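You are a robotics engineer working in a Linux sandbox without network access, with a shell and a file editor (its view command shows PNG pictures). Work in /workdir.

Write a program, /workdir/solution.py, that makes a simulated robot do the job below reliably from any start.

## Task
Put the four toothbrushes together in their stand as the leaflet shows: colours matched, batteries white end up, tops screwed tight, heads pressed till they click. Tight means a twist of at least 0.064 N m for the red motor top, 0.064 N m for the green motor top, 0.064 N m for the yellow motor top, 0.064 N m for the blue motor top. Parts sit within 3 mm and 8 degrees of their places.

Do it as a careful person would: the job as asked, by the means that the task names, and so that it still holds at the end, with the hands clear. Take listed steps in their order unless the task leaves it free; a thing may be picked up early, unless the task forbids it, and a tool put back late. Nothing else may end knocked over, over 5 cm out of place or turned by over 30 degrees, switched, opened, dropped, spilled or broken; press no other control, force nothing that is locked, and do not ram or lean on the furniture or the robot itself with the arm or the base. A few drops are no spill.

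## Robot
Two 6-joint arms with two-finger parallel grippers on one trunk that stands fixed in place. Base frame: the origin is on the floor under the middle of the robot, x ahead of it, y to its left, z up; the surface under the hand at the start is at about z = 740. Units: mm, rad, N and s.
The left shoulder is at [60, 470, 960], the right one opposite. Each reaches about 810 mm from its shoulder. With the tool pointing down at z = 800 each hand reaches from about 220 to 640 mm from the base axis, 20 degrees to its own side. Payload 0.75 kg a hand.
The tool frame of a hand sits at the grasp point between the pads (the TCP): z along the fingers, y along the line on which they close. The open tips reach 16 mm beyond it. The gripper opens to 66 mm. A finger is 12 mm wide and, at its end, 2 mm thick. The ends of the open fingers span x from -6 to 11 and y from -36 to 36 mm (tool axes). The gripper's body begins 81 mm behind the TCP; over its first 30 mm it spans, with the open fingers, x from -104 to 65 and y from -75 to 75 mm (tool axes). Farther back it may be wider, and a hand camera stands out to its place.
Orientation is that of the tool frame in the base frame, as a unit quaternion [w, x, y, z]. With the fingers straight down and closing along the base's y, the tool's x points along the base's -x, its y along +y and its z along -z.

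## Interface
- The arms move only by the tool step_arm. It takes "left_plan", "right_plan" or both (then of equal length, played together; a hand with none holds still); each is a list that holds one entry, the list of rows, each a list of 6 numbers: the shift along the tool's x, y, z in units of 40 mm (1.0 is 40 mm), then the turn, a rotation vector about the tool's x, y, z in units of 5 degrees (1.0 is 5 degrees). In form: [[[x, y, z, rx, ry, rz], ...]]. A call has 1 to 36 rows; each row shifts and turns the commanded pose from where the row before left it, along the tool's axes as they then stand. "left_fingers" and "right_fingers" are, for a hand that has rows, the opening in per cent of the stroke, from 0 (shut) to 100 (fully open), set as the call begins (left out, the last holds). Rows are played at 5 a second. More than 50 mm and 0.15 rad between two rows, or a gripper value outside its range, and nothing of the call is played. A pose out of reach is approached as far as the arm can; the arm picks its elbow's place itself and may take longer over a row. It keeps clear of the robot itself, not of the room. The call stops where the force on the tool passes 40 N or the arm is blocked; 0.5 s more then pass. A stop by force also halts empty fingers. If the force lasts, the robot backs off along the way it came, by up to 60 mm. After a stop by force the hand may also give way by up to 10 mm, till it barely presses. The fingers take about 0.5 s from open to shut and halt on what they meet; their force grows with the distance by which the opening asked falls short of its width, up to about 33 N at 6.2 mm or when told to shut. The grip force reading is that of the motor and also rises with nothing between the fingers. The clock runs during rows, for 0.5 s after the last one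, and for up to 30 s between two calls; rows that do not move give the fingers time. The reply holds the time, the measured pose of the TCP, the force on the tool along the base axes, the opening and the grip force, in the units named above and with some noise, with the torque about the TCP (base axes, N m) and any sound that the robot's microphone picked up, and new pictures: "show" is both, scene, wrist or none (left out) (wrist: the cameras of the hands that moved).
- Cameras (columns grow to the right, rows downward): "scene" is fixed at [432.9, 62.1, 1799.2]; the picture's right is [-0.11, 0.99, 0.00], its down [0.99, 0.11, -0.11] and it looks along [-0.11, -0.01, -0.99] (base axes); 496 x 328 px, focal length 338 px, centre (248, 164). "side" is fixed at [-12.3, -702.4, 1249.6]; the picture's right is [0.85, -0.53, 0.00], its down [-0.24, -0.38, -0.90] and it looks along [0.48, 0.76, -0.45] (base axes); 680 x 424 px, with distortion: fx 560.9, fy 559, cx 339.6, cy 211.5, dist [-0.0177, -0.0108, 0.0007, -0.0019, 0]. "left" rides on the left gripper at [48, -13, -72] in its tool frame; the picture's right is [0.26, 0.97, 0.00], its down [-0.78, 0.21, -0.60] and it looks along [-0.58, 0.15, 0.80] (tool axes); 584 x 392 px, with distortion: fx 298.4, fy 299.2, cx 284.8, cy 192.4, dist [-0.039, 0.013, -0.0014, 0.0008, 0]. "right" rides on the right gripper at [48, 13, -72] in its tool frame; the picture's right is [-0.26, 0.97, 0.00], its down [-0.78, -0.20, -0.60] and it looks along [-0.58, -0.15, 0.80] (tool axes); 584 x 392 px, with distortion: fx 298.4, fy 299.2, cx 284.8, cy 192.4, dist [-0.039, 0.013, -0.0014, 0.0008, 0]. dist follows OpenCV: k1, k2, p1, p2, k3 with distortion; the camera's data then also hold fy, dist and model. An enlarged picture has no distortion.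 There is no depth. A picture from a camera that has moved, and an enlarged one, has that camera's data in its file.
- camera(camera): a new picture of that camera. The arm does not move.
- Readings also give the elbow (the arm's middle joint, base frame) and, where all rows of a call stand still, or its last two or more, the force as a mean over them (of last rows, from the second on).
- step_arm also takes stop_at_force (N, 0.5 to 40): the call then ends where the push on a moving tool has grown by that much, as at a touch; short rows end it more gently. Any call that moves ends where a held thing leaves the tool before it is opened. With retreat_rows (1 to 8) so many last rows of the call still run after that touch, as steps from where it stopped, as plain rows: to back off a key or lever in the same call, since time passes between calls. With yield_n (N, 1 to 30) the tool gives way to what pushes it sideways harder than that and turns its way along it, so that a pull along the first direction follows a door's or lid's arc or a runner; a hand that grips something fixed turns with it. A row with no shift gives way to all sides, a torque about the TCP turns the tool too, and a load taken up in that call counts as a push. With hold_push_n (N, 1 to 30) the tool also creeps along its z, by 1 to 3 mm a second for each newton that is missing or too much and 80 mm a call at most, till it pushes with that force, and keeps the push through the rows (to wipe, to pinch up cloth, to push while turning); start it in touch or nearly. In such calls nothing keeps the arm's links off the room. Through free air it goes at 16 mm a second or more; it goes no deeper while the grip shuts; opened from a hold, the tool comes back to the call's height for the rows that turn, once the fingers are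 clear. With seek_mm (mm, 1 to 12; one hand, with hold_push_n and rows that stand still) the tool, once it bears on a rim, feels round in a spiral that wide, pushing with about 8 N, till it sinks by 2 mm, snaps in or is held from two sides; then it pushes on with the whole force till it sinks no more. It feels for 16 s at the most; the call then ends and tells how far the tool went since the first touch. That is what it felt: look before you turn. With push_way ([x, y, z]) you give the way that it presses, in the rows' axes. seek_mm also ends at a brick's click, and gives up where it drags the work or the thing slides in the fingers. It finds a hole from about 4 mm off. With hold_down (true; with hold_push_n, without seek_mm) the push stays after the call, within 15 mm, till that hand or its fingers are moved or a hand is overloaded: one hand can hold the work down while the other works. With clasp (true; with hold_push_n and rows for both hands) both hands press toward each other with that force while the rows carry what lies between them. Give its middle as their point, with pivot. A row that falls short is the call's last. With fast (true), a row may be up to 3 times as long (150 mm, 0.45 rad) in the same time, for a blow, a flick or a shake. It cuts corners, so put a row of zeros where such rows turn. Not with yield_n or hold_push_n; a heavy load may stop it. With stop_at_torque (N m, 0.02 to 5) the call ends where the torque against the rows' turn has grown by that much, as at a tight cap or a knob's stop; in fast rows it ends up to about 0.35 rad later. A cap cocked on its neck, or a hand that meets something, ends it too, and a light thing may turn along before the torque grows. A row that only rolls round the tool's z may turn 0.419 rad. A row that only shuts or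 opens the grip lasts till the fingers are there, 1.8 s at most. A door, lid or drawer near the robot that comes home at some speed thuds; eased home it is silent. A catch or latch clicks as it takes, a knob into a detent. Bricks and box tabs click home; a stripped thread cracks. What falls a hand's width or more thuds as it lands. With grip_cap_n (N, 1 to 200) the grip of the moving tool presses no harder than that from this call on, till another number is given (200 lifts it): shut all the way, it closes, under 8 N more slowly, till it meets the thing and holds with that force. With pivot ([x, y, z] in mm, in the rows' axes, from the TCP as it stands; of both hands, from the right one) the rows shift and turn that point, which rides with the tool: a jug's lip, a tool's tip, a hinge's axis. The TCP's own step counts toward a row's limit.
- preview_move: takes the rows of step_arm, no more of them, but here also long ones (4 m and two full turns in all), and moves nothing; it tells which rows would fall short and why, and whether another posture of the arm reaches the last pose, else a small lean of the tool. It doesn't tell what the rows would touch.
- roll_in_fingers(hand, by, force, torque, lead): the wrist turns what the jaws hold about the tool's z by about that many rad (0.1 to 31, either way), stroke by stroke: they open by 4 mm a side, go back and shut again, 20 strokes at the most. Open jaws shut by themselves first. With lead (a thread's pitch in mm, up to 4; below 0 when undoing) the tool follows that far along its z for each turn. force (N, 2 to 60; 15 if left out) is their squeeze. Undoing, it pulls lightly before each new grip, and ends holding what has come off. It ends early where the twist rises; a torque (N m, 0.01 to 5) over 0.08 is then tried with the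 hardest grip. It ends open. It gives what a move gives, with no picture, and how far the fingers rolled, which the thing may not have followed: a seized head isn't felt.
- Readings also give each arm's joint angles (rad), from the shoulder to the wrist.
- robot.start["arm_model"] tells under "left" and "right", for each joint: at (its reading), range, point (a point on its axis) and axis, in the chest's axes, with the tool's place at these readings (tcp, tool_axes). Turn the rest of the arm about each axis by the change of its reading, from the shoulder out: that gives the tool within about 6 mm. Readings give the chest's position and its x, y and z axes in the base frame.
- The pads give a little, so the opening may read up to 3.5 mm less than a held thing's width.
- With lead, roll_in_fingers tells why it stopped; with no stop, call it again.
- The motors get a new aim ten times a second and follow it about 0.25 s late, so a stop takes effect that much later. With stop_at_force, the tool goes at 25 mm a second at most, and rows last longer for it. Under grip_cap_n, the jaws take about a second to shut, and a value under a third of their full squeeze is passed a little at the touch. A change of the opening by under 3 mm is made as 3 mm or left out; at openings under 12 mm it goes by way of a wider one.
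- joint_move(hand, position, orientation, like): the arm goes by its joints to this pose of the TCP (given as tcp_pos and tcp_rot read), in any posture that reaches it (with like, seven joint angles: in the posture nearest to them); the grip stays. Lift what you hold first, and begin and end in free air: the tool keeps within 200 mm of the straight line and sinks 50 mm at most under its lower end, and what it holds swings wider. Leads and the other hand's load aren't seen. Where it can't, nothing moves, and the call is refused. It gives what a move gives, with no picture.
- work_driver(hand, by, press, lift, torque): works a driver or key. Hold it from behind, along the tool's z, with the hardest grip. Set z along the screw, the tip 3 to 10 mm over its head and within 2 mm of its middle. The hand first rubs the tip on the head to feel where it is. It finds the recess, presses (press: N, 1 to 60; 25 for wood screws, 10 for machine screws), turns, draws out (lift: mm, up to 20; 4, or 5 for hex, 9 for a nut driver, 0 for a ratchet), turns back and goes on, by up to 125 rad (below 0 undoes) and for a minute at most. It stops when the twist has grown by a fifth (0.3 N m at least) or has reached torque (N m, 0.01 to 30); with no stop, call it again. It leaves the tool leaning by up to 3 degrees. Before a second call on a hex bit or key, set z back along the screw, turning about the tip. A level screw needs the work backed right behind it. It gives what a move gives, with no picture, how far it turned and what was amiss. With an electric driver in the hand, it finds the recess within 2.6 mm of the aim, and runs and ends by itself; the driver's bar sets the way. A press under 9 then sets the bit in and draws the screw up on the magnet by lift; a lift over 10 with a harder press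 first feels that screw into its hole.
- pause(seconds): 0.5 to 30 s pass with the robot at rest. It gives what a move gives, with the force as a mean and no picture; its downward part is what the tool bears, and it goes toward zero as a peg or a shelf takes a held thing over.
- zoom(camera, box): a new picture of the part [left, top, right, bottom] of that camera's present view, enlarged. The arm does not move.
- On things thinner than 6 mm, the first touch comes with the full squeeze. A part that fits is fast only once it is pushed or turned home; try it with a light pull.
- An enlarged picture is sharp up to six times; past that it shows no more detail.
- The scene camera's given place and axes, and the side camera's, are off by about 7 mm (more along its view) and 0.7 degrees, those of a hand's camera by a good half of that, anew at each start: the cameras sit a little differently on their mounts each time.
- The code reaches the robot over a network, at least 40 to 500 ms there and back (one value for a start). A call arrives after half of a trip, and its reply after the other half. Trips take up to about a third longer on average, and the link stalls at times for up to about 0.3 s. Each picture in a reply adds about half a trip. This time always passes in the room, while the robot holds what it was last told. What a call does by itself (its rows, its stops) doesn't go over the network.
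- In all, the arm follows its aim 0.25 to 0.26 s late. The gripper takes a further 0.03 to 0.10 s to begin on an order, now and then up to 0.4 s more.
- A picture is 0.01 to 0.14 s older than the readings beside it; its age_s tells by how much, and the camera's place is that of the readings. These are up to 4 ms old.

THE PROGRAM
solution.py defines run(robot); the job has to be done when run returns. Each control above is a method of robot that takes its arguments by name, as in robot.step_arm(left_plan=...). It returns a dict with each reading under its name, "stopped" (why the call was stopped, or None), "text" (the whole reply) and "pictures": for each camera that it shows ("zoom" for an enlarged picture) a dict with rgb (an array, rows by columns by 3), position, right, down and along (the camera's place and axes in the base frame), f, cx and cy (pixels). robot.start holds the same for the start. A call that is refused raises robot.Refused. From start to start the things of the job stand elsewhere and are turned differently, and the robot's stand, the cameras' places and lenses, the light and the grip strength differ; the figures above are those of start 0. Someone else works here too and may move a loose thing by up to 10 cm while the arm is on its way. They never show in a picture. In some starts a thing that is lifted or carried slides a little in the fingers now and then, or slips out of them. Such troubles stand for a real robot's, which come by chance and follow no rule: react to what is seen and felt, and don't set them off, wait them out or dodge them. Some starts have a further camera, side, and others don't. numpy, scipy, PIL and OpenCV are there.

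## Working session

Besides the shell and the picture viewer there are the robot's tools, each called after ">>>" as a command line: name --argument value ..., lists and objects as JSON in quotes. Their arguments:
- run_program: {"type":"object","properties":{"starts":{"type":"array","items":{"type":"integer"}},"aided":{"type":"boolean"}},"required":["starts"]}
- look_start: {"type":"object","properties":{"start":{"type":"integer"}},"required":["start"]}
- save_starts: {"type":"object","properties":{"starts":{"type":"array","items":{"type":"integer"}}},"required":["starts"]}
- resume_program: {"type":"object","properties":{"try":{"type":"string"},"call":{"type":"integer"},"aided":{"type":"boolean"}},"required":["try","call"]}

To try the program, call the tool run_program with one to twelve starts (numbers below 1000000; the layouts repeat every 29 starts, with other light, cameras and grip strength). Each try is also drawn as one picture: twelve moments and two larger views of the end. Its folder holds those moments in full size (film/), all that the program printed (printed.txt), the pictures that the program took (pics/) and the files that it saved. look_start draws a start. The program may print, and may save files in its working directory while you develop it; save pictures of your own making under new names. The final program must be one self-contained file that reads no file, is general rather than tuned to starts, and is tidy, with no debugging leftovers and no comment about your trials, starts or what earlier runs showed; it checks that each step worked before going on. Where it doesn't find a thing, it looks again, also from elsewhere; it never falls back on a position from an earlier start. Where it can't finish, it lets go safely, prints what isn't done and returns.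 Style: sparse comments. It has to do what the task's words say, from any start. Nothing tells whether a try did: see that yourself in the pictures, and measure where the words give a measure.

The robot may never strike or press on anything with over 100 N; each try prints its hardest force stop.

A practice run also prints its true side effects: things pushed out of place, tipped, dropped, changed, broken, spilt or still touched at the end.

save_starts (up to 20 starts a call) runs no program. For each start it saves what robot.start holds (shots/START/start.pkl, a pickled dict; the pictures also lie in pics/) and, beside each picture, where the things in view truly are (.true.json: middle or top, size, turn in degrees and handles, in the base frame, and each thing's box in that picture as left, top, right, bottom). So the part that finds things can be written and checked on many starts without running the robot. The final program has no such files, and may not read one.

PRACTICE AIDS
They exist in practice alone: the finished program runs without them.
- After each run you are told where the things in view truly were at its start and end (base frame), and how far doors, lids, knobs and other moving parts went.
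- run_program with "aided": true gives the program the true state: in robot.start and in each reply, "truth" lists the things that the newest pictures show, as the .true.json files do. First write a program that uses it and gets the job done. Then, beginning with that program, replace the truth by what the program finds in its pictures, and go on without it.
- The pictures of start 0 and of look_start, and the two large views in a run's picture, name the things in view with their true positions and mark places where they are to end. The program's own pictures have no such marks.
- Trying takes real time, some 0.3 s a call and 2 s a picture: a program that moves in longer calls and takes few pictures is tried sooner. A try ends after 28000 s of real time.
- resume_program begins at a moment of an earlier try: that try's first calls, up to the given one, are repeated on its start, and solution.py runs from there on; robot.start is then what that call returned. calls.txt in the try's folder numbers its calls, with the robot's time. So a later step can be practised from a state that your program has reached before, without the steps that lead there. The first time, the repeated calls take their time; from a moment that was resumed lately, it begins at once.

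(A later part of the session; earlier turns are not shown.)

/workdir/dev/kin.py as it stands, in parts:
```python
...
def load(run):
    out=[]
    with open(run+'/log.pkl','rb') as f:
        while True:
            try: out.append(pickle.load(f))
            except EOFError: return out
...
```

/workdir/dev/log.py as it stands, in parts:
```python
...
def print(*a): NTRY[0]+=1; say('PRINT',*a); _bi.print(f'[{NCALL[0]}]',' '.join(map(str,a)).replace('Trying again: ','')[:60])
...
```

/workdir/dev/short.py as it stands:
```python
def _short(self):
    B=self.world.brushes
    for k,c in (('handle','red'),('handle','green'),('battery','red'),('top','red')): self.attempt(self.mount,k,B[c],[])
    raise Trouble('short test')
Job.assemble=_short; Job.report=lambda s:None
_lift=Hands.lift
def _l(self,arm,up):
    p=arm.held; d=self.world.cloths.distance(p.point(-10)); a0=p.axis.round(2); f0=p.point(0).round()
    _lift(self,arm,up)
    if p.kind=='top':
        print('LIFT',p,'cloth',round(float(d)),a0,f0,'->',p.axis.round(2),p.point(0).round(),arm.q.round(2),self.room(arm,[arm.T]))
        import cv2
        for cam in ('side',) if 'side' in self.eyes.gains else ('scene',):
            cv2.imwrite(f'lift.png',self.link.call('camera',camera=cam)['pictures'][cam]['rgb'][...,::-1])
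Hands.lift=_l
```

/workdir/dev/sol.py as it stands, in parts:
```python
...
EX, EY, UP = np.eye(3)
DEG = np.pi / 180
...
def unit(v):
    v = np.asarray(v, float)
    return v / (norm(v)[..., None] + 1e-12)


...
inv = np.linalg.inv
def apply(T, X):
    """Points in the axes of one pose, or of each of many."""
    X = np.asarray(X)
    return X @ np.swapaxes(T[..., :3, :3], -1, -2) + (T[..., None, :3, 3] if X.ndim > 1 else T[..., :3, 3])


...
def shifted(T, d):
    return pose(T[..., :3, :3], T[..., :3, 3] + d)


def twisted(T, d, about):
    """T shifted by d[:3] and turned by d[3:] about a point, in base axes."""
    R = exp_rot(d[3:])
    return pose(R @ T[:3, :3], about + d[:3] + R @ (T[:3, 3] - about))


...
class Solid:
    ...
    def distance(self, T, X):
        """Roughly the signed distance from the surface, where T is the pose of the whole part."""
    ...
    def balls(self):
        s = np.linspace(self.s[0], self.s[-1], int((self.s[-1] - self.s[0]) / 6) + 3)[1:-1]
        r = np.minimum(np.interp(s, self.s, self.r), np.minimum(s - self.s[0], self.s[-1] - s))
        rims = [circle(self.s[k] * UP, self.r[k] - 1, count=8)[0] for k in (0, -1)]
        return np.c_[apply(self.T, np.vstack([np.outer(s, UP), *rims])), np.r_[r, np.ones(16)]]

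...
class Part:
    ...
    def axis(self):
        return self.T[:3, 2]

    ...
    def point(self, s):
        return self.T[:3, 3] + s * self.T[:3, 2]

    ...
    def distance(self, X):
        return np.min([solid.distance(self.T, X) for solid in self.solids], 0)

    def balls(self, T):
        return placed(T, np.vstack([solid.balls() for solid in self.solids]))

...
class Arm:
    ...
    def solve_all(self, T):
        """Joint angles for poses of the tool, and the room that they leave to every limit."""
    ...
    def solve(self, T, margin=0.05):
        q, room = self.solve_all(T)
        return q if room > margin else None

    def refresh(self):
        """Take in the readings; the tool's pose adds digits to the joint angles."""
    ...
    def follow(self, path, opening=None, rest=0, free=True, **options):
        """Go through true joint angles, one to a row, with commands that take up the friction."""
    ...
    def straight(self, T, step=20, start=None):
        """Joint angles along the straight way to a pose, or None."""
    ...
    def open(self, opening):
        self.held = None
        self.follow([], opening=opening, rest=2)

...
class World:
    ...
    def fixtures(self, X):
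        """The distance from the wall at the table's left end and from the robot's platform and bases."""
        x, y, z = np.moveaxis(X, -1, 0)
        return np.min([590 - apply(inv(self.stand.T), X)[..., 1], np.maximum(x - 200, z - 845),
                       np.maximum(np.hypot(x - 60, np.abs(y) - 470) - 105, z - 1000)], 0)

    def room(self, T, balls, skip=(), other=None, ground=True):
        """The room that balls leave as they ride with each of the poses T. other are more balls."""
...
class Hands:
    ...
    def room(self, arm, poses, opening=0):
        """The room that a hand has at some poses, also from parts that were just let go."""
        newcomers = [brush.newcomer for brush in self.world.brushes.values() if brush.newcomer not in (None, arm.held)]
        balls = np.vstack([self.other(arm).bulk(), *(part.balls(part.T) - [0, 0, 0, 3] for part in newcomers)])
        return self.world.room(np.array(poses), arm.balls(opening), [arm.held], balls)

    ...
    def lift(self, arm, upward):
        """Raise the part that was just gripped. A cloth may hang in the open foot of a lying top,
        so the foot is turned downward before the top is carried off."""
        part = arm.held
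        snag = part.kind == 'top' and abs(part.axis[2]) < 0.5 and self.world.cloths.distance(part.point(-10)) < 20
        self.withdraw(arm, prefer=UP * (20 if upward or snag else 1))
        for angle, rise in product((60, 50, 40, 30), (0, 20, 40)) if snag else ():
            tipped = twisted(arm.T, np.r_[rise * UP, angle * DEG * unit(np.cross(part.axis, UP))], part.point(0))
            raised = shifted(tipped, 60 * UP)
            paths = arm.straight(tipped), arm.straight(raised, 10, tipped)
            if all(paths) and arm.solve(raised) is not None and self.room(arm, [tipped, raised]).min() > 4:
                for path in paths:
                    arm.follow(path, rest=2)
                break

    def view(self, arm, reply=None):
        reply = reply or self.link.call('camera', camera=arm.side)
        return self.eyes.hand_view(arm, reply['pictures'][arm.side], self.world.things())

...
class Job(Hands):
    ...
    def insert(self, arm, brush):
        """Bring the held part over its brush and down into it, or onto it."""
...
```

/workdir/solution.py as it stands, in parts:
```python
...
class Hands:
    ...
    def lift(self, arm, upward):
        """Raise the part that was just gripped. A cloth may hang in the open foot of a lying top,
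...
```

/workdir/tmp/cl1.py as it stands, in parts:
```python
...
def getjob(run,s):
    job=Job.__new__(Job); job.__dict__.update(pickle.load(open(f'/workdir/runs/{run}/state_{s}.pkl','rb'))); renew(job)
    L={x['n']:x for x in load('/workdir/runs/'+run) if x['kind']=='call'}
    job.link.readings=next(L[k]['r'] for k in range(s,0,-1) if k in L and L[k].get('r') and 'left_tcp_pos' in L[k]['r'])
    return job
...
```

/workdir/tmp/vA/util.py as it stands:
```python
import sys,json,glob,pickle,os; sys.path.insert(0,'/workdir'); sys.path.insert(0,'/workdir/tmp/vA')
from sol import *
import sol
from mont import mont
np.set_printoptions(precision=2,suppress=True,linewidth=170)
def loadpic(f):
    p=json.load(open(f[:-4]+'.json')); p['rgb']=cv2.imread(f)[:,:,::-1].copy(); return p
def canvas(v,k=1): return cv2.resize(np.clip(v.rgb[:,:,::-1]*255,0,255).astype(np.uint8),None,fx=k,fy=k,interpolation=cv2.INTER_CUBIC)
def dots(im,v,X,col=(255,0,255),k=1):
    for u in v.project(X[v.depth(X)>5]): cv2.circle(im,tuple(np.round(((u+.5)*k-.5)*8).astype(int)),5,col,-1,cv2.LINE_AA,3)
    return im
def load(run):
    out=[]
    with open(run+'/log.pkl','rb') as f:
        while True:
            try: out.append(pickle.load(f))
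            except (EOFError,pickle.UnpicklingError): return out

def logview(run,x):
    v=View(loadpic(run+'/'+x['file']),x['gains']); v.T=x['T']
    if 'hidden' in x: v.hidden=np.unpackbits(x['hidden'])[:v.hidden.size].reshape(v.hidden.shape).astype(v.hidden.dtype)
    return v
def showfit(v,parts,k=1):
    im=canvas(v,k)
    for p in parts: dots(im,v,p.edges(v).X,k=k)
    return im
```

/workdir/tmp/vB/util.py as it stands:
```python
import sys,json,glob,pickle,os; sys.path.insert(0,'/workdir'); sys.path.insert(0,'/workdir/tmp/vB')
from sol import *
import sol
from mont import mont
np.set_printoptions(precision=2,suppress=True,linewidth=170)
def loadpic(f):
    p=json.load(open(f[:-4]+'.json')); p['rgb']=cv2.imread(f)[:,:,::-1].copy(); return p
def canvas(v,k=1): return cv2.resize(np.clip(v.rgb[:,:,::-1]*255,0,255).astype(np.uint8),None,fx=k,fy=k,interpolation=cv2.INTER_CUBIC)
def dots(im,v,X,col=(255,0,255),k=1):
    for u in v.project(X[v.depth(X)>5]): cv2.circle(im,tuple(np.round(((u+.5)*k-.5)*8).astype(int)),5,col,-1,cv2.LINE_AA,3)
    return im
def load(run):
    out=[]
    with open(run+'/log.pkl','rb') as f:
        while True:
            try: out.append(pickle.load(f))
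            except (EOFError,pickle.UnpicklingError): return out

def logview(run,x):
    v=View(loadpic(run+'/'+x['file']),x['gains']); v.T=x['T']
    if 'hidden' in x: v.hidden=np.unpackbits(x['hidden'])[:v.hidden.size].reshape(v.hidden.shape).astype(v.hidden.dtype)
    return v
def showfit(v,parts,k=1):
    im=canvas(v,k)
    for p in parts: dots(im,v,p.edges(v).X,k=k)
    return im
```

>>> run_program --starts '[190,132,74,103,16,219]' --aided true

```text
start 190: the program ran to its end; ended at 364 s after 147 calls; force stops 0; side effects: none; picture: runs/056_start190/film.png
truly, at the start (base frame, mm): red brush handle middle [638.0, 249.0, 780.0], turned -129.0 degrees; purple battery middle [382.0, 266.0, 775.0], turned 53.0 degrees; red name ring middle [375.0, 323.0, 754.0], turned -60.0 degrees; green brush handle middle [509.0, 388.0, 753.0], turned -177.0 degrees; purple battery middle [378.0, 54.0, 775.0], turned -103.0 degrees; green name ring middle [417.0, 244.0, 754.0], turned 0.0 degrees; yellow brush handle middle [513.0, -306.0, 790.0], turned 3.0 degrees; purple battery middle [469.0, -260.0, 775.0], turned 128.0 degrees; yellow name ring middle [399.0, -183.0, 754.0], turned 8.0 degrees; blue brush handle middle [572.0, -297.0, 790.0], turned -115.0 degrees; purple battery middle [343.0, -230.0, 765.0], turned -147.0 degrees; blue name ring middle [342.0, 70.0, 744.0], turned 26.0 degrees; red motor top middle [558.0, 347.0, 759.0], turned 159.0 degrees; white brush head middle [563.0, 183.0, 784.0], turned -90.0 degrees; green motor top middle [662.0, 332.0, 753.0], turned 58.0 degrees; white brush head middle [563.0, 243.0, 784.0], turned -90.0 degrees
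truly, at the end (base frame, mm): red brush handle middle [483.0, 101.0, 798.0], turned -147.0 degrees; purple battery middle [483.0, 101.0, 821.0], turned 174.0 degrees; red name ring middle [375.0, 323.0, 754.0], turned -60.0 degrees; green brush handle middle [483.0, 38.0, 798.0], turned 172.0 degrees; purple battery middle [378.0, 54.0, 775.0], turned -103.0 degrees; green name ring middle [417.0, 244.0, 754.0], turned 0.0 degrees; yellow brush handle middle [513.0, -306.0, 790.0], turned 3.0 degrees; purple battery middle [469.0, -260.0, 775.0], turned 128.0 degrees; yellow name ring middle [399.0, -183.0, 754.0], turned 8.0 degrees; blue brush handle middle [572.0, -297.0, 790.0], turned -115.0 degrees; purple battery middle [343.0, -230.0, 765.0], turned -147.0 degrees; blue name ring middle [342.0, 70.0, 744.0], turned 26.0 degrees; red motor top middle [483.0, 101.0, 874.0], turned 92.0 degrees; white brush head middle [563.0, 183.0, 784.0], turned -90.0 degrees; green motor top middle [662.0, 332.0, 753.0], turned 58.0 degrees; white brush head middle [563.0, 243.0, 784.0], turned -90.0 degrees
[127] LIFT red top cloth 0 [ 0.  -1.   0.1] [562. 385. 753.] -> [ 
[145] Stopped: short test.

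start 132: the program ran to its end; ended at 371 s after 148 calls; force stops 0; side effects: none; picture: runs/056_start132/film.png
truly, at the start (base frame, mm): red brush handle middle [638.0, 249.0, 780.0], turned -129.0 degrees; purple battery middle [382.0, 266.0, 775.0], turned 53.0 degrees; red name ring middle [375.0, 323.0, 754.0], turned -61.0 degrees; green brush handle middle [509.0, 388.0, 753.0], turned -177.0 degrees; purple battery middle [378.0, 54.0, 775.0], turned -104.0 degrees; green name ring middle [417.0, 244.0, 754.0], turned -1.0 degrees; yellow brush handle middle [513.0, -306.0, 790.0], turned 3.0 degrees; purple battery middle [469.0, -260.0, 775.0], turned 128.0 degrees; yellow name ring middle [399.0, -183.0, 754.0], turned 8.0 degrees; blue brush handle middle [572.0, -297.0, 790.0], turned -115.0 degrees; purple battery middle [343.0, -230.0, 765.0], turned -147.0 degrees; blue name ring middle [342.0, 70.0, 744.0], turned 26.0 degrees; red motor top middle [558.0, 346.0, 759.0], turned 159.0 degrees; white brush head middle [563.0, 183.0, 784.0], turned -90.0 degrees; green motor top middle [662.0, 332.0, 753.0], turned 58.0 degrees; white brush head middle [563.0, 243.0, 784.0], turned -90.0 degrees
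truly, at the end (base frame, mm): red brush handle middle [483.0, 101.0, 798.0], turned -146.0 degrees; purple battery middle [483.0, 100.0, 821.0], turned -161.0 degrees; red name ring middle [375.0, 323.0, 754.0], turned -61.0 degrees; green brush handle middle [484.0, 39.0, 798.0], turned 176.0 degrees; purple battery middle [378.0, 54.0, 775.0], turned -104.0 degrees; green name ring middle [417.0, 244.0, 754.0], turned -1.0 degrees; yellow brush handle middle [513.0, -306.0, 790.0], turned 3.0 degrees; purple battery middle [469.0, -260.0, 775.0], turned 128.0 degrees; yellow name ring middle [399.0, -183.0, 754.0], turned 8.0 degrees; blue brush handle middle [572.0, -297.0, 790.0], turned -115.0 degrees; purple battery middle [343.0, -230.0, 765.0], turned -147.0 degrees; blue name ring middle [342.0, 70.0, 744.0], turned 26.0 degrees; red motor top middle [483.0, 101.0, 874.0], turned 92.0 degrees; white brush head middle [564.0, 183.0, 784.0], turned -90.0 degrees; green motor top middle [662.0, 332.0, 753.0], turned 58.0 degrees; white brush head middle [564.0, 243.0, 784.0], turned -90.0 degrees
[126] LIFT red top cloth 0 [ 0.  -1.   0.1] [542. 379. 753.] -> [ 
[146] Stopped: short test.

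start 74: the program ran to its end; ended at 383 s after 147 calls; force stops 0; side effects: none; picture: runs/056_start74/film.png
truly, at the start (base frame, mm): red brush handle middle [638.0, 249.0, 780.0], turned -129.0 degrees; purple battery middle [382.0, 266.0, 775.0], turned 53.0 degrees; red name ring middle [375.0, 323.0, 754.0], turned -61.0 degrees; green brush handle middle [509.0, 388.0, 753.0], turned -177.0 degrees; purple battery middle [378.0, 54.0, 775.0], turned -104.0 degrees; green name ring middle [417.0, 244.0, 754.0], turned -1.0 degrees; yellow brush handle middle [513.0, -306.0, 790.0], turned 3.0 degrees; purple battery middle [469.0, -260.0, 775.0], turned 128.0 degrees; yellow name ring middle [399.0, -183.0, 754.0], turned 8.0 degrees; blue brush handle middle [572.0, -297.0, 790.0], turned -115.0 degrees; purple battery middle [343.0, -230.0, 765.0], turned -147.0 degrees; blue name ring middle [342.0, 70.0, 744.0], turned 26.0 degrees; red motor top middle [558.0, 346.0, 759.0], turned 159.0 degrees; white brush head middle [563.0, 183.0, 784.0], turned -90.0 degrees; green motor top middle [662.0, 332.0, 753.0], turned 58.0 degrees; white brush head middle [563.0, 243.0, 784.0], turned -90.0 degrees
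truly, at the end (base frame, mm): red brush handle middle [483.0, 101.0, 798.0], turned -148.0 degrees; purple battery middle [483.0, 101.0, 821.0], turned -168.0 degrees; red name ring middle [375.0, 323.0, 754.0], turned -61.0 degrees; green brush handle middle [483.0, 38.0, 798.0], turned 173.0 degrees; purple battery middle [378.0, 54.0, 775.0], turned -104.0 degrees; green name ring middle [417.0, 244.0, 754.0], turned -1.0 degrees; yellow brush handle middle [513.0, -306.0, 790.0], turned 3.0 degrees; purple battery middle [469.0, -260.0, 775.0], turned 128.0 degrees; yellow name ring middle [399.0, -183.0, 754.0], turned 8.0 degrees; blue brush handle middle [572.0, -297.0, 790.0], turned -115.0 degrees; purple battery middle [343.0, -230.0, 765.0], turned -147.0 degrees; blue name ring middle [342.0, 70.0, 744.0], turned 26.0 degrees; red motor top middle [483.0, 101.0, 874.0], turned 99.0 degrees; white brush head middle [564.0, 183.0, 784.0], turned -90.0 degrees; green motor top middle [662.0, 332.0, 753.0], turned 58.0 degrees; white brush head middle [564.0, 243.0, 784.0], turned -90.0 degrees
[124] LIFT red top cloth 11 [ 0.  -1.   0.1] [552. 391. 753.] -> [
[145] Stopped: short test.

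start 103: the program ran to its end; ended at 379 s after 144 calls; force stops 0; side effects: pj top was pushed out of place; picture: runs/056_start103/film.png
truly, at the start (base frame, mm): red brush handle middle [638.0, 249.0, 780.0], turned -129.0 degrees; purple battery middle [382.0, 266.0, 775.0], turned 53.0 degrees; red name ring middle [375.0, 323.0, 754.0], turned -60.0 degrees; green brush handle middle [509.0, 388.0, 753.0], turned -177.0 degrees; purple battery middle [378.0, 54.0, 775.0], turned -103.0 degrees; green name ring middle [417.0, 244.0, 754.0], turned 0.0 degrees; yellow brush handle middle [513.0, -306.0, 790.0], turned 3.0 degrees; purple battery middle [469.0, -260.0, 775.0], turned 128.0 degrees; yellow name ring middle [399.0, -183.0, 754.0], turned 8.0 degrees; blue brush handle middle [572.0, -297.0, 790.0], turned -115.0 degrees; purple battery middle [343.0, -230.0, 765.0], turned -147.0 degrees; blue name ring middle [342.0, 70.0, 744.0], turned 26.0 degrees; red motor top middle [558.0, 347.0, 759.0], turned 159.0 degrees; white brush head middle [563.0, 183.0, 784.0], turned -90.0 degrees; green motor top middle [662.0, 332.0, 753.0], turned 58.0 degrees; white brush head middle [563.0, 243.0, 784.0], turned -90.0 degrees
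truly, at the end (base frame, mm): red brush handle middle [484.0, 101.0, 798.0], turned -148.0 degrees; purple battery middle [484.0, 101.0, 821.0], turned -107.0 degrees; red name ring middle [375.0, 323.0, 754.0], turned -60.0 degrees; green brush handle middle [483.0, 39.0, 798.0], turned 166.0 degrees; purple battery middle [378.0, 54.0, 775.0], turned -103.0 degrees; green name ring middle [417.0, 244.0, 754.0], turned 0.0 degrees; yellow brush handle middle [513.0, -306.0, 790.0], turned 3.0 degrees; purple battery middle [469.0, -260.0, 775.0], turned 128.0 degrees; yellow name ring middle [399.0, -183.0, 754.0], turned 8.0 degrees; blue brush handle middle [572.0, -297.0, 790.0], turned -115.0 degrees; purple battery middle [343.0, -230.0, 765.0], turned -147.0 degrees; blue name ring middle [342.0, 70.0, 744.0], turned 26.0 degrees; red motor top middle [484.0, 101.0, 874.0], turned 97.0 degrees; white brush head middle [565.0, 184.0, 785.0], turned -90.0 degrees; green motor top middle [666.0, 330.0, 753.0], turned -31.0 degrees; white brush head middle [565.0, 239.0, 785.0], turned -72.0 degrees
[123] LIFT red top cloth 0 [ 0.  -1.   0.2] [553. 388. 753.] -> [ 
[142] Stopped: short test.

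start 16: the program ran to its end; ended at 361 s after 139 calls; force stops 0; side effects: none; picture: runs/056_start16/film.png
truly, at the start (base frame, mm): red brush handle middle [638.0, 249.0, 780.0], turned -129.0 degrees; purple battery middle [382.0, 266.0, 775.0], turned 53.0 degrees; red name ring middle [375.0, 323.0, 754.0], turned -61.0 degrees; green brush handle middle [509.0, 388.0, 753.0], turned -177.0 degrees; purple battery middle [378.0, 54.0, 775.0], turned -104.0 degrees; green name ring middle [417.0, 244.0, 754.0], turned -1.0 degrees; yellow brush handle middle [513.0, -306.0, 790.0], turned 3.0 degrees; purple battery middle [469.0, -260.0, 775.0], turned 128.0 degrees; yellow name ring middle [399.0, -183.0, 754.0], turned 8.0 degrees; blue brush handle middle [572.0, -297.0, 790.0], turned -115.0 degrees; purple battery middle [343.0, -230.0, 765.0], turned -147.0 degrees; blue name ring middle [342.0, 70.0, 744.0], turned 26.0 degrees; red motor top middle [558.0, 346.0, 759.0], turned 159.0 degrees; white brush head middle [563.0, 183.0, 784.0], turned -90.0 degrees; green motor top middle [662.0, 332.0, 753.0], turned 58.0 degrees; white brush head middle [563.0, 243.0, 784.0], turned -90.0 degrees
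truly, at the end (base frame, mm): red brush handle middle [483.0, 101.0, 798.0], turned -144.0 degrees; purple battery middle [483.0, 101.0, 821.0], turned -172.0 degrees; red name ring middle [375.0, 323.0, 754.0], turned -61.0 degrees; green brush handle middle [483.0, 38.0, 798.0], turned -175.0 degrees; purple battery middle [378.0, 54.0, 775.0], turned -104.0 degrees; green name ring middle [417.0, 244.0, 754.0], turned -1.0 degrees; yellow brush handle middle [513.0, -306.0, 790.0], turned 3.0 degrees; purple battery middle [469.0, -260.0, 775.0], turned 128.0 degrees; yellow name ring middle [399.0, -183.0, 754.0], turned 8.0 degrees; blue brush handle middle [572.0, -297.0, 790.0], turned -115.0 degrees; purple battery middle [343.0, -230.0, 765.0], turned -147.0 degrees; blue name ring middle [342.0, 70.0, 744.0], turned 26.0 degrees; red motor top middle [483.0, 101.0, 874.0], turned 91.0 degrees; white brush head middle [564.0, 183.0, 784.0], turned -90.0 degrees; green motor top middle [662.0, 332.0, 753.0], turned 58.0 degrees; white brush head middle [564.0, 243.0, 784.0], turned -90.0 degrees
[119] LIFT red top cloth 0 [ 0.  -1.   0.1] [558. 379. 753.] -> [ 
[137] Stopped: short test.

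start 219: the program ran to its end; ended at 396 s after 147 calls; force stops 0; side effects: none; picture: runs/056_start219/film.png
truly, at the start (base frame, mm): red brush handle middle [638.0, 249.0, 780.0], turned -129.0 degrees; purple battery middle [382.0, 266.0, 775.0], turned 53.0 degrees; red name ring middle [375.0, 323.0, 754.0], turned -61.0 degrees; green brush handle middle [509.0, 388.0, 753.0], turned -177.0 degrees; purple battery middle [378.0, 54.0, 775.0], turned -104.0 degrees; green name ring middle [417.0, 244.0, 754.0], turned -1.0 degrees; yellow brush handle middle [513.0, -306.0, 790.0], turned 3.0 degrees; purple battery middle [469.0, -260.0, 775.0], turned 128.0 degrees; yellow name ring middle [399.0, -183.0, 754.0], turned 8.0 degrees; blue brush handle middle [572.0, -297.0, 790.0], turned -115.0 degrees; purple battery middle [343.0, -230.0, 765.0], turned -147.0 degrees; blue name ring middle [342.0, 70.0, 744.0], turned 26.0 degrees; red motor top middle [558.0, 346.0, 759.0], turned 159.0 degrees; white brush head middle [563.0, 183.0, 784.0], turned -90.0 degrees; green motor top middle [662.0, 332.0, 753.0], turned 58.0 degrees; white brush head middle [563.0, 243.0, 784.0], turned -90.0 degrees
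truly, at the end (base frame, mm): red brush handle middle [483.0, 101.0, 798.0], turned -145.0 degrees; purple battery middle [483.0, 101.0, 821.0], turned -168.0 degrees; red name ring middle [375.0, 323.0, 754.0], turned -61.0 degrees; green brush handle middle [483.0, 38.0, 798.0], turned -169.0 degrees; purple battery middle [378.0, 54.0, 775.0], turned -104.0 degrees; green name ring middle [417.0, 244.0, 754.0], turned -1.0 degrees; yellow brush handle middle [513.0, -306.0, 790.0], turned 3.0 degrees; purple battery middle [469.0, -260.0, 775.0], turned 128.0 degrees; yellow name ring middle [399.0, -183.0, 754.0], turned 8.0 degrees; blue brush handle middle [572.0, -297.0, 790.0], turned -115.0 degrees; purple battery middle [343.0, -230.0, 765.0], turned -147.0 degrees; blue name ring middle [342.0, 70.0, 744.0], turned 26.0 degrees; red motor top middle [483.0, 101.0, 874.0], turned 92.0 degrees; white brush head middle [564.0, 183.0, 784.0], turned -90.0 degrees; green motor top middle [662.0, 332.0, 753.0], turned 58.0 degrees; white brush head middle [564.0, 243.0, 784.0], turned -90.0 degrees
[124] LIFT red top cloth 0 [ 0.  -1.   0.2] [568. 388. 753.] -> [ 
[145] Stopped: short test.
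```

```bash
cd /workdir && cp tmp/final_045.py solution.py; grep -h LIFT runs/056_start*/printed.txt runs/056_start*/log.txt 2>/dev/null | cut -c1-220; ls runs/056_start103; python3 - <<'E'
import cv2,numpy as np,glob
ims=[]
for d in sorted(glob.glob('/workdir/runs/056_start*')):
    a=cv2.imread(d+'/lift.png'); a=cv2.resize(a,(680,424)); cv2.putText(a,d[-8:],(5,20),0,.7,(255,255,255),2); ims.append(a)
cv2.imwrite('/workdir/tmp/m.png',np.vstack([np.hstack(ims[:3]),np.hstack(ims[3:])]))
E
```

```text
[123] LIFT red top cloth 0 [ 0.  -1.   0.2] [553. 388. 753.] -> [ 
[126] LIFT red top cloth 0 [ 0.  -1.   0.1] [542. 379. 753.] -> [ 
[119] LIFT red top cloth 0 [ 0.  -1.   0.1] [558. 379. 753.] -> [ 
[127] LIFT red top cloth 0 [ 0.  -1.   0.1] [562. 385. 753.] -> [ 
[124] LIFT red top cloth 0 [ 0.  -1.   0.2] [568. 388. 753.] -> [ 
[124] LIFT red top cloth 11 [ 0.  -1.   0.1] [552. 391. 753.] -> [
[123 338s]  PRINT LIFT red top cloth 0 [ 0.  -1.   0.2] [553. 388. 753.] -> [ 0.  -1.   0.2] [552. 388. 795.] [ 0.4  0.8  1.2 -0.3  1.3  2.1] [9.3]
[126 330s]  PRINT LIFT red top cloth 0 [ 0.  -1.   0.1] [542. 379. 753.] -> [ 0.  -0.4  0.9] [534. 360. 866.] [-0.   0.5  1.5  0.8  1.1  1.3] [25.]
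[119 323s]  PRINT LIFT red top cloth 0 [ 0.  -1.   0.1] [558. 379. 753.] -> [ 0.  -0.4  0.9] [547. 357. 862.] [-0.   0.5  1.6  0.8  1.1  1.3] [25.]
[127 325s]  PRINT LIFT red top cloth 0 [ 0.  -1.   0.1] [562. 385. 753.] -> [ 0.  -0.8  0.6] [558. 387. 893.] [0.2 0.5 1.4 0.1 1.2 1.8] [25.]
[124 349s]  PRINT LIFT red top cloth 0 [ 0.  -1.   0.2] [568. 388. 753.] -> [ 0.  -0.8  0.6] [566. 387. 898.] [0.2 0.6 1.2 0.1 1.4 1.7] [25.]
[124 341s]  PRINT LIFT red top cloth 11 [ 0.  -1.   0.1] [552. 391. 753.] -> [ 0.  -0.4  0.9] [553. 393. 880.] [-0.1  0.6  1.3  0.7  1.3  1.3] [25.]
calls.txt
film
film.png
lift.png
log.pkl
log.txt
pics
printed.txt
solution.py
state_114.pkl
state_22.pkl
state_68.pkl
state_91.pkl
```

View /workdir/tmp/m.png

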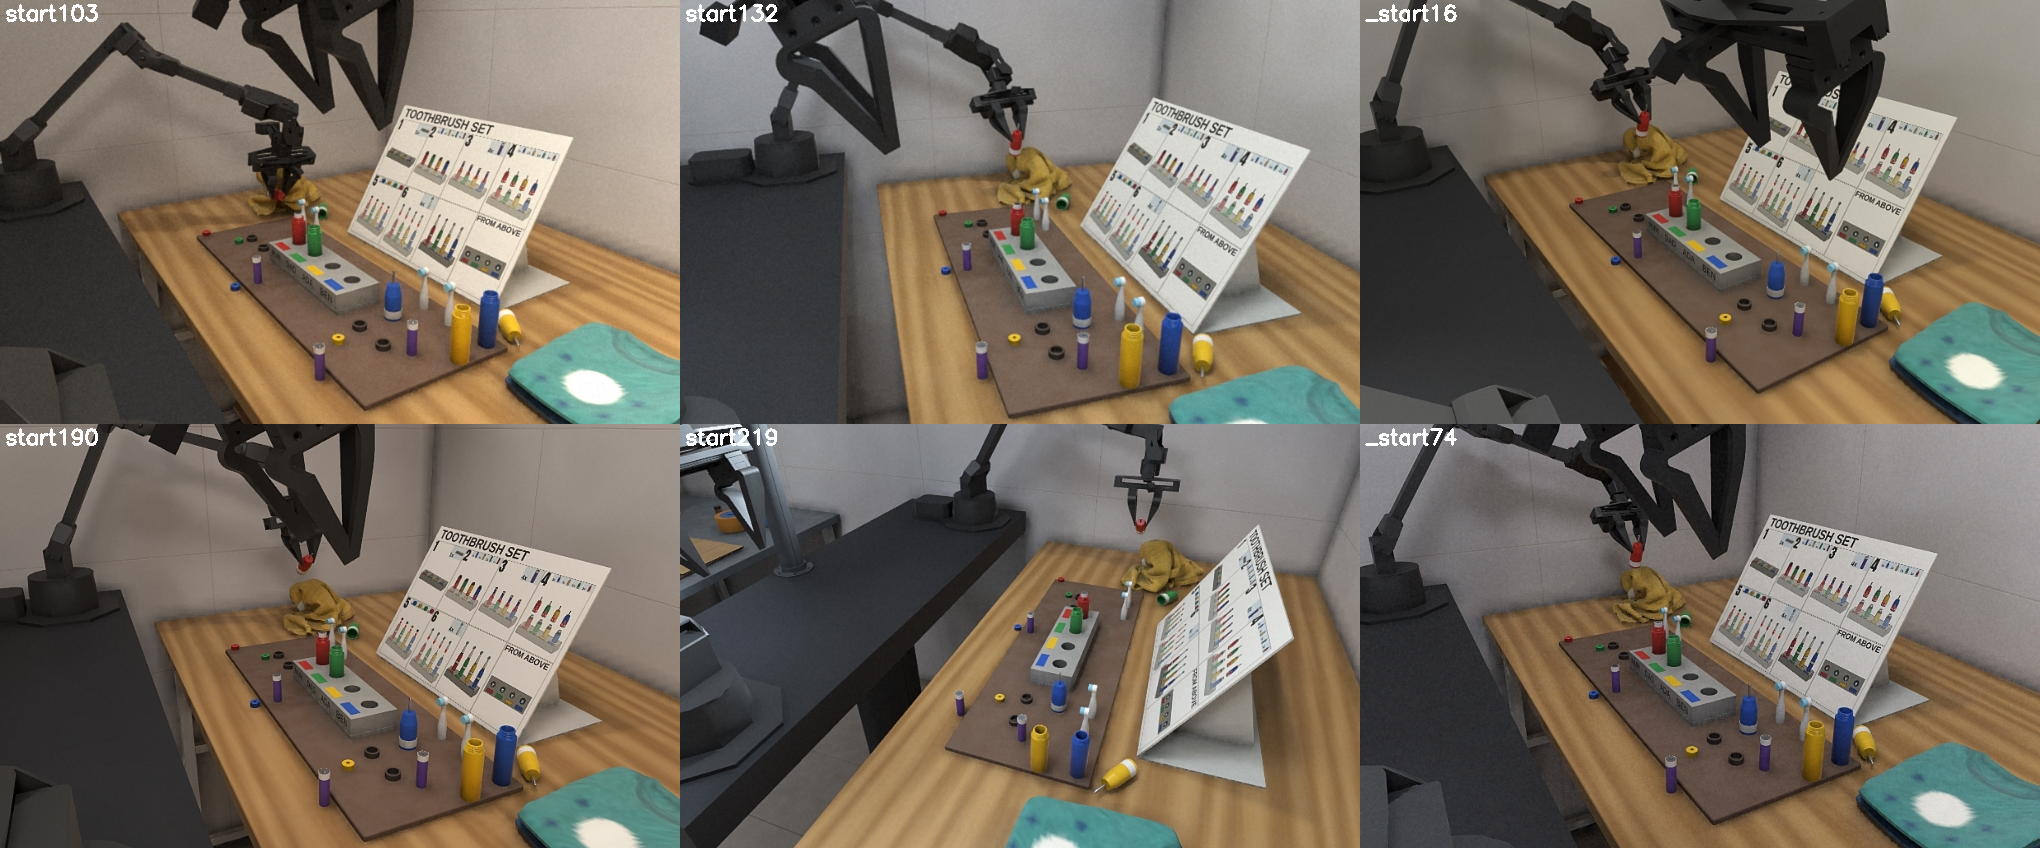

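```bash
cd /workdir && cat tmp/cl1.py | head -40; ./lv 056_start103 114 126 | cut -c1-250
```

```text
import sys; sys.path.insert(0,'/workdir/dev')
from util import *
def getjob(run,s):
    job=Job.__new__(Job); job.__dict__.update(pickle.load(open(f'/workdir/runs/{run}/state_{s}.pkl','rb'))); renew(job)
    L={x['n']:x for x in load('/workdir/runs/'+run) if x['kind']=='call'}
    job.link.readings=next(L[k]['r'] for k in range(s,0,-1) if k in L and L[k].get('r') and 'left_tcp_pos' in L[k]['r'])
    return job
if __name__=='__main__':
    job=getjob('041_start161',335); w=job.world
    p=next(p for p in w.parts if p.kind=='top' and p.colour=='red')
    print(p.point(0),p.axis,p.middle)
    p.T=shifted(p.T,np.array([-1.5,-2.9,1.4]))
    print([p.point(h).round(0) for h in (0,30,37,45)])
    for z in (TABLE+4,TABLE+12,TABLE+20):
        print('z',z,' x:',np.arange(534,615,8))
        for y in np.arange(404,330,-8): print(y,w.cloths.distance(np.array([[x,y,z] for x in np.arange(534,615,8)])).round(0))
    pl=Planner(w,job.arms,p); a=job.arms[0]; goal=job.on(w.brushes['red'],RELEASE['top'])
    tk,se=pl.taking(a),pl.seating(a,goal); base=pl.costs(a,p.T,PICKING)
    for g in range(len(pl.G)):
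        tot=(tk+pl.own)[g].min(-1)+se[g].min(-1); k=tot.argmin(); s=tk[g,k].argmin()
        print(GRIPS['top'][g],'tilt',round(TILTS[k]/DEG),'tot',tot[k].round(2),'take',tk[g,k,s].round(2),'base',base[g,k,s].round(2),'seat',se[g,k].min().round(2),(p.T@pl.G[g,k,s])[:3,2])
[114 314s]    align right [-0.  -0.4 -0.3] [0.75]
[114 314s]   glimpse battery True [-0.3  0.1  0.3] [ 0.  -0.1 -3.9] [0.68, 0.3, 0.23, 0.17] TRUE [483.0, 101.0, 821.0] t0 y-106.0
[114 314s]  inspect red brush True
[114 314s] === MOUNT top red brush
[114 314s]  plan red top left cost 6.35 take -60 give -60 open 36.00 tip s 25.00 
[116 326s]  view 144_left unlocated
[117 326s]  measure red top True moved [-2.3  1.6  1.4] tilt 81 nudge [ 0.   0.  -0.3] [0.12, 0.79, 0.14, 0.22, 0.14, 0.18, 0.7, 0.08] TRUE [559.0, 347.0, 758.0] t82 y156.0
[117 326s]  plan red top left cost 5.65 take -60 give -60 open 36.00 tip s 27.00 
[118 330s]  settle [1.7 0.7 3.6] n 1 bend 0.93
[120 333s]  settle [-0.   0.8  0.1] n 2 bend 0.97
[121 335s]  settle [0.3 0.1 0. ] n 1 bend 0.99
[122 336s]  closed 24.40 33.10
[123 338s]  PRINT LIFT red top cloth 0 [ 0.  -1.   0.2] [553. 388. 753.] -> [ 0.  -1.   0.2] [552. 388. 795.] [ 0.4  0.8  1.2 -0.3  1.3  2.1] [9.3]
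[124 338s]  insert
[125 342s]   offer
[125 342s]    draw way [0.7 0.7 0. ] lean 7.00
[126 349s]     view 155_right innov [-0.6 -0.2 -0.1] nudge [-0.5 -0.2 -0.1]
[126 349s]    watch right from [-118. -109.   94.]
```

```bash
cd /workdir && export OMP_NUM_THREADS=1 OPENBLAS_NUM_THREADS=1 && cat > tmp/cl5.py <<'E'
import sys,glob,re; sys.path.insert(0,'/workdir/tmp')
from cl1 import *
def setup(run):
    n=int(re.match(r'\[(\d+)\]',[l for l in open(f'/workdir/runs/{run}/printed.txt') if 'LIFT' in l][0])[1])
    s=max(k for k in (int(f.split('_')[-1][:-4]) for f in glob.glob(f'/workdir/runs/{run}/state_*')) if k<n)
    job=getjob(run,s); w=job.world; a=job.arms[0]
    L={x['n']:x for x in load('/workdir/runs/'+run) if x['kind']=='call'}
    c=next(k for k in range(s+1,n+1) if L[k].get('r') and 'left_gripper_width' in L[k]['r'] and 20<L[k]['r']['left_gripper_width']<27 and L[k]['r']['left_grip_force']>20)
    job.link.readings=L[c]['r']
    for x in job.arms: x.refresh()
    p=next(p for p in w.parts if p.kind=='top' and p.colour=='red')
    a.held,a.hold=p,inv(a.T)@p.T
    job.link.readings=L[c+1]['r']; a.refresh()
    return job,a,p
if __name__=='__main__':
  for run in ('056_start103','056_start190','056_start219'):
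    job,arm,part=setup(run); w=job.world
    print(run,part.point(0).round(),part.axis.round(2),arm.T[:3,2].round(2),arm.T[:3,0].round(2))
    for angle,rise in product((60,45,30),(0,20,40,60,80)):
        tipped = twisted(arm.T, np.r_[rise * UP, angle * DEG * unit(np.cross(part.axis, UP))], part.point(0))
        raised = shifted(tipped, 60 * UP); B=arm.balls(); X=apply(tipped,B[:,:3])
        print(angle,rise,bool(arm.straight(tipped)),bool(arm.straight(raised,10,tipped)),arm.solve_all(np.array([tipped,raised]))[1].round(2),job.room(arm,[tipped,raised]).round(1),'cloth',(w.cloths.distance(X)-B[:,3]).min().round(),'wall',(w.fixtures(X)-B[:,3]).min().round())
E
python3 tmp/cl5.py
```

```text
056_start103 [556. 386. 794.] [-0.01 -0.99  0.17] [-0.02  0.35 -0.94] [ 0.01 -0.94 -0.35]
60 0 True True [0.47 0.57] [ 2.4 18.3] cloth -9.0 wall 57.0
60 20 True True [0.51 0.59] [ 3.8 25. ] cloth -1.0 wall 57.0
60 40 True True [0.54 0.61] [ 3.8 25. ] cloth -1.0 wall 57.0
60 60 True True [0.57 0.63] [18.3 25. ] cloth 14.0 wall 57.0
60 80 True True [0.59 0.65] [25. 25.] cloth 32.0 wall 57.0
45 0 True True [0.47 0.54] [ 2.4 14.3] cloth -9.0 wall 77.0
45 20 True True [0.49 0.56] [ 3.8 25. ] cloth -1.0 wall 77.0
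45 40 True True [0.51 0.59] [ 3.8 25. ] cloth -1.0 wall 77.0
45 60 True True [0.54 0.61] [14.3 25. ] cloth 10.0 wall 77.0
45 80 True True [0.56 0.64] [25. 25.] cloth 28.0 wall 77.0
30 0 True True [0.46 0.54] [ 2.4 14.3] cloth -9.0 wall 105.0
30 20 True True [0.49 0.56] [ 3.8 25. ] cloth -1.0 wall 105.0
30 40 True True [0.51 0.59] [ 3.8 25. ] cloth -1.0 wall 105.0
30 60 True True [0.54 0.62] [14.3 25. ] cloth 10.0 wall 105.0
30 80 True True [0.56 0.59] [25. 25.] cloth 28.0 wall 105.0
056_start190 [564. 383. 794.] [-0.01 -0.98  0.17] [ 0.11  0.36 -0.92] [ 0.08 -0.93 -0.36]
60 0 True True [0.43 0.48] [ 2.8 14.3] cloth -7.0 wall 59.0
60 20 True True [0.44 0.5 ] [ 3.8 25. ] cloth -1.0 wall 59.0
60 40 True True [0.46 0.52] [ 3.8 25. ] cloth -1.0 wall 59.0
60 60 True True [0.48 0.54] [14.3 25. ] cloth 10.0 wall 59.0
60 80 True True [0.5  0.56] [25. 25.] cloth 32.0 wall 59.0
45 0 True True [0.37 0.44] [ 3.8 14.3] cloth -1.0 wall 81.0
45 20 True True [0.39 0.46] [ 3.8 25. ] cloth -1.0 wall 81.0
45 40 True True [0.42 0.49] [ 3.8 25. ] cloth -1.0 wall 81.0
45 60 True True [0.44 0.52] [14.3 25. ] cloth 10.0 wall 81.0
45 80 True True [0.46 0.54] [25. 25.] cloth 29.0 wall 81.0
30 0 True True [0.36 0.44] [ 8.1 14.3] cloth 4.0 wall 111.0
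30 20 True True [0.39 0.47] [ 8.7 25. ] cloth 5.0 wall 111.0
30 40 True True [0.41 0.49] [ 8.7 25. ] cloth 5.0 wall 111.0
30 60 True True [0.44 0.52] [14.3 25. ] cloth 10.0 wall 111.0
30 80 True True [0.47 0.55] [25. 25.] cloth 28.0 wall 111.0
056_start219 [570. 383. 796.] [ 0.03 -0.99  0.1 ] [ 0.01  0.36 -0.93] [ 0.02 -0.93 -0.36]
60 0 True True [0.47 0.53] [ 2.4 19. ] cloth -9.0 wall 58.0
60 20 True True [0.49 0.54] [ 3.8 25. ] cloth -1.0 wall 58.0
60 40 True True [0.51 0.56] [ 3.8 25. ] cloth -1.0 wall 58.0
60 60 True True [0.53 0.59] [19. 25.] cloth 15.0 wall 58.0
60 80 True True [0.54 0.61] [25. 25.] cloth 32.0 wall 58.0
45 0 True True [0.43 0.5 ] [ 2.8 14.3] cloth -7.0 wall 79.0
45 20 True True [0.45 0.52] [ 6.8 25. ] cloth 3.0 wall 79.0
45 40 True True [0.48 0.55] [ 8.7 25. ] cloth 5.0 wall 79.0
45 60 True True [0.5  0.57] [14.3 25. ] cloth 10.0 wall 79.0
45 80 True True [0.52 0.6 ] [25. 25.] cloth 32.0 wall 79.0
30 0 True True [0.43 0.51] [ 2.8 14.3] cloth -7.0 wall 108.0
30 20 True True [0.46 0.53] [ 6.8 25. ] cloth 3.0 wall 108.0
30 40 True True [0.48 0.56] [ 8.7 25. ] cloth 5.0 wall 108.0
30 60 True True [0.51 0.59] [14.3 25. ] cloth 10.0 wall 108.0
30 80 True True [0.53 0.62] [25. 25.] cloth 28.0 wall 108.0
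```

```bash
cd /workdir && python3 - <<'E'
p='/workdir/src/60_handling.py'; s=open(p).read()
a=s.index("        for angle, rise in product((60, 50, 40, 30)"); b=s.index("    def view(self, arm, reply=None):")
s=s[:a]+'''        for angle, rise in product((60, 45, 30), (0, 20, 40, 80)) if snag else ():
            tip = np.r_[rise * UP, angle * DEG * unit(np.cross(part.axis, UP))]
            halfway, tipped = (twisted(arm.T, share * tip, part.point(0)) for share in (0.5, 1))
            raised = shifted(tipped, 60 * UP)
            paths = arm.straight(tipped), arm.straight(raised, 10, tipped)
            if all(paths) and arm.solve(raised) is not None and self.room(arm, [halfway, tipped, raised]).min() > 3:
                for path in paths:
                    arm.follow(path, rest=2)
                break

'''+s[b:]
open(p,'w').write(s)
E
sed -i "s/print('LIFT',p,'cloth',round(float(d)),a0,f0,'->',p.axis.round(2),p.point(0).round(),arm.q.round(2),self.room(arm,\[arm.T\]))/print('LIFT',p,round(float(d)),round(p.axis[2],2),round(p.point(0)[2]))/" dev/short.py; grep -n LIFT dev/short.py
python3 build.py log.py short.py; python3 dev/names.py dev/sol.py
```

```text
11:        print('LIFT',p,round(float(d)),round(p.axis[2],2),round(p.point(0)[2]))
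unused globals []
unknown attrs ['BACK', 'CELL', 'CORNER', 'HALF', 'HIGH', 'Refused', 'SIZE', '_replace', 'arm', 'final', 'give', 'goal', 'poses', 'start', 'sweep']
long lines 0 lines 2383
```

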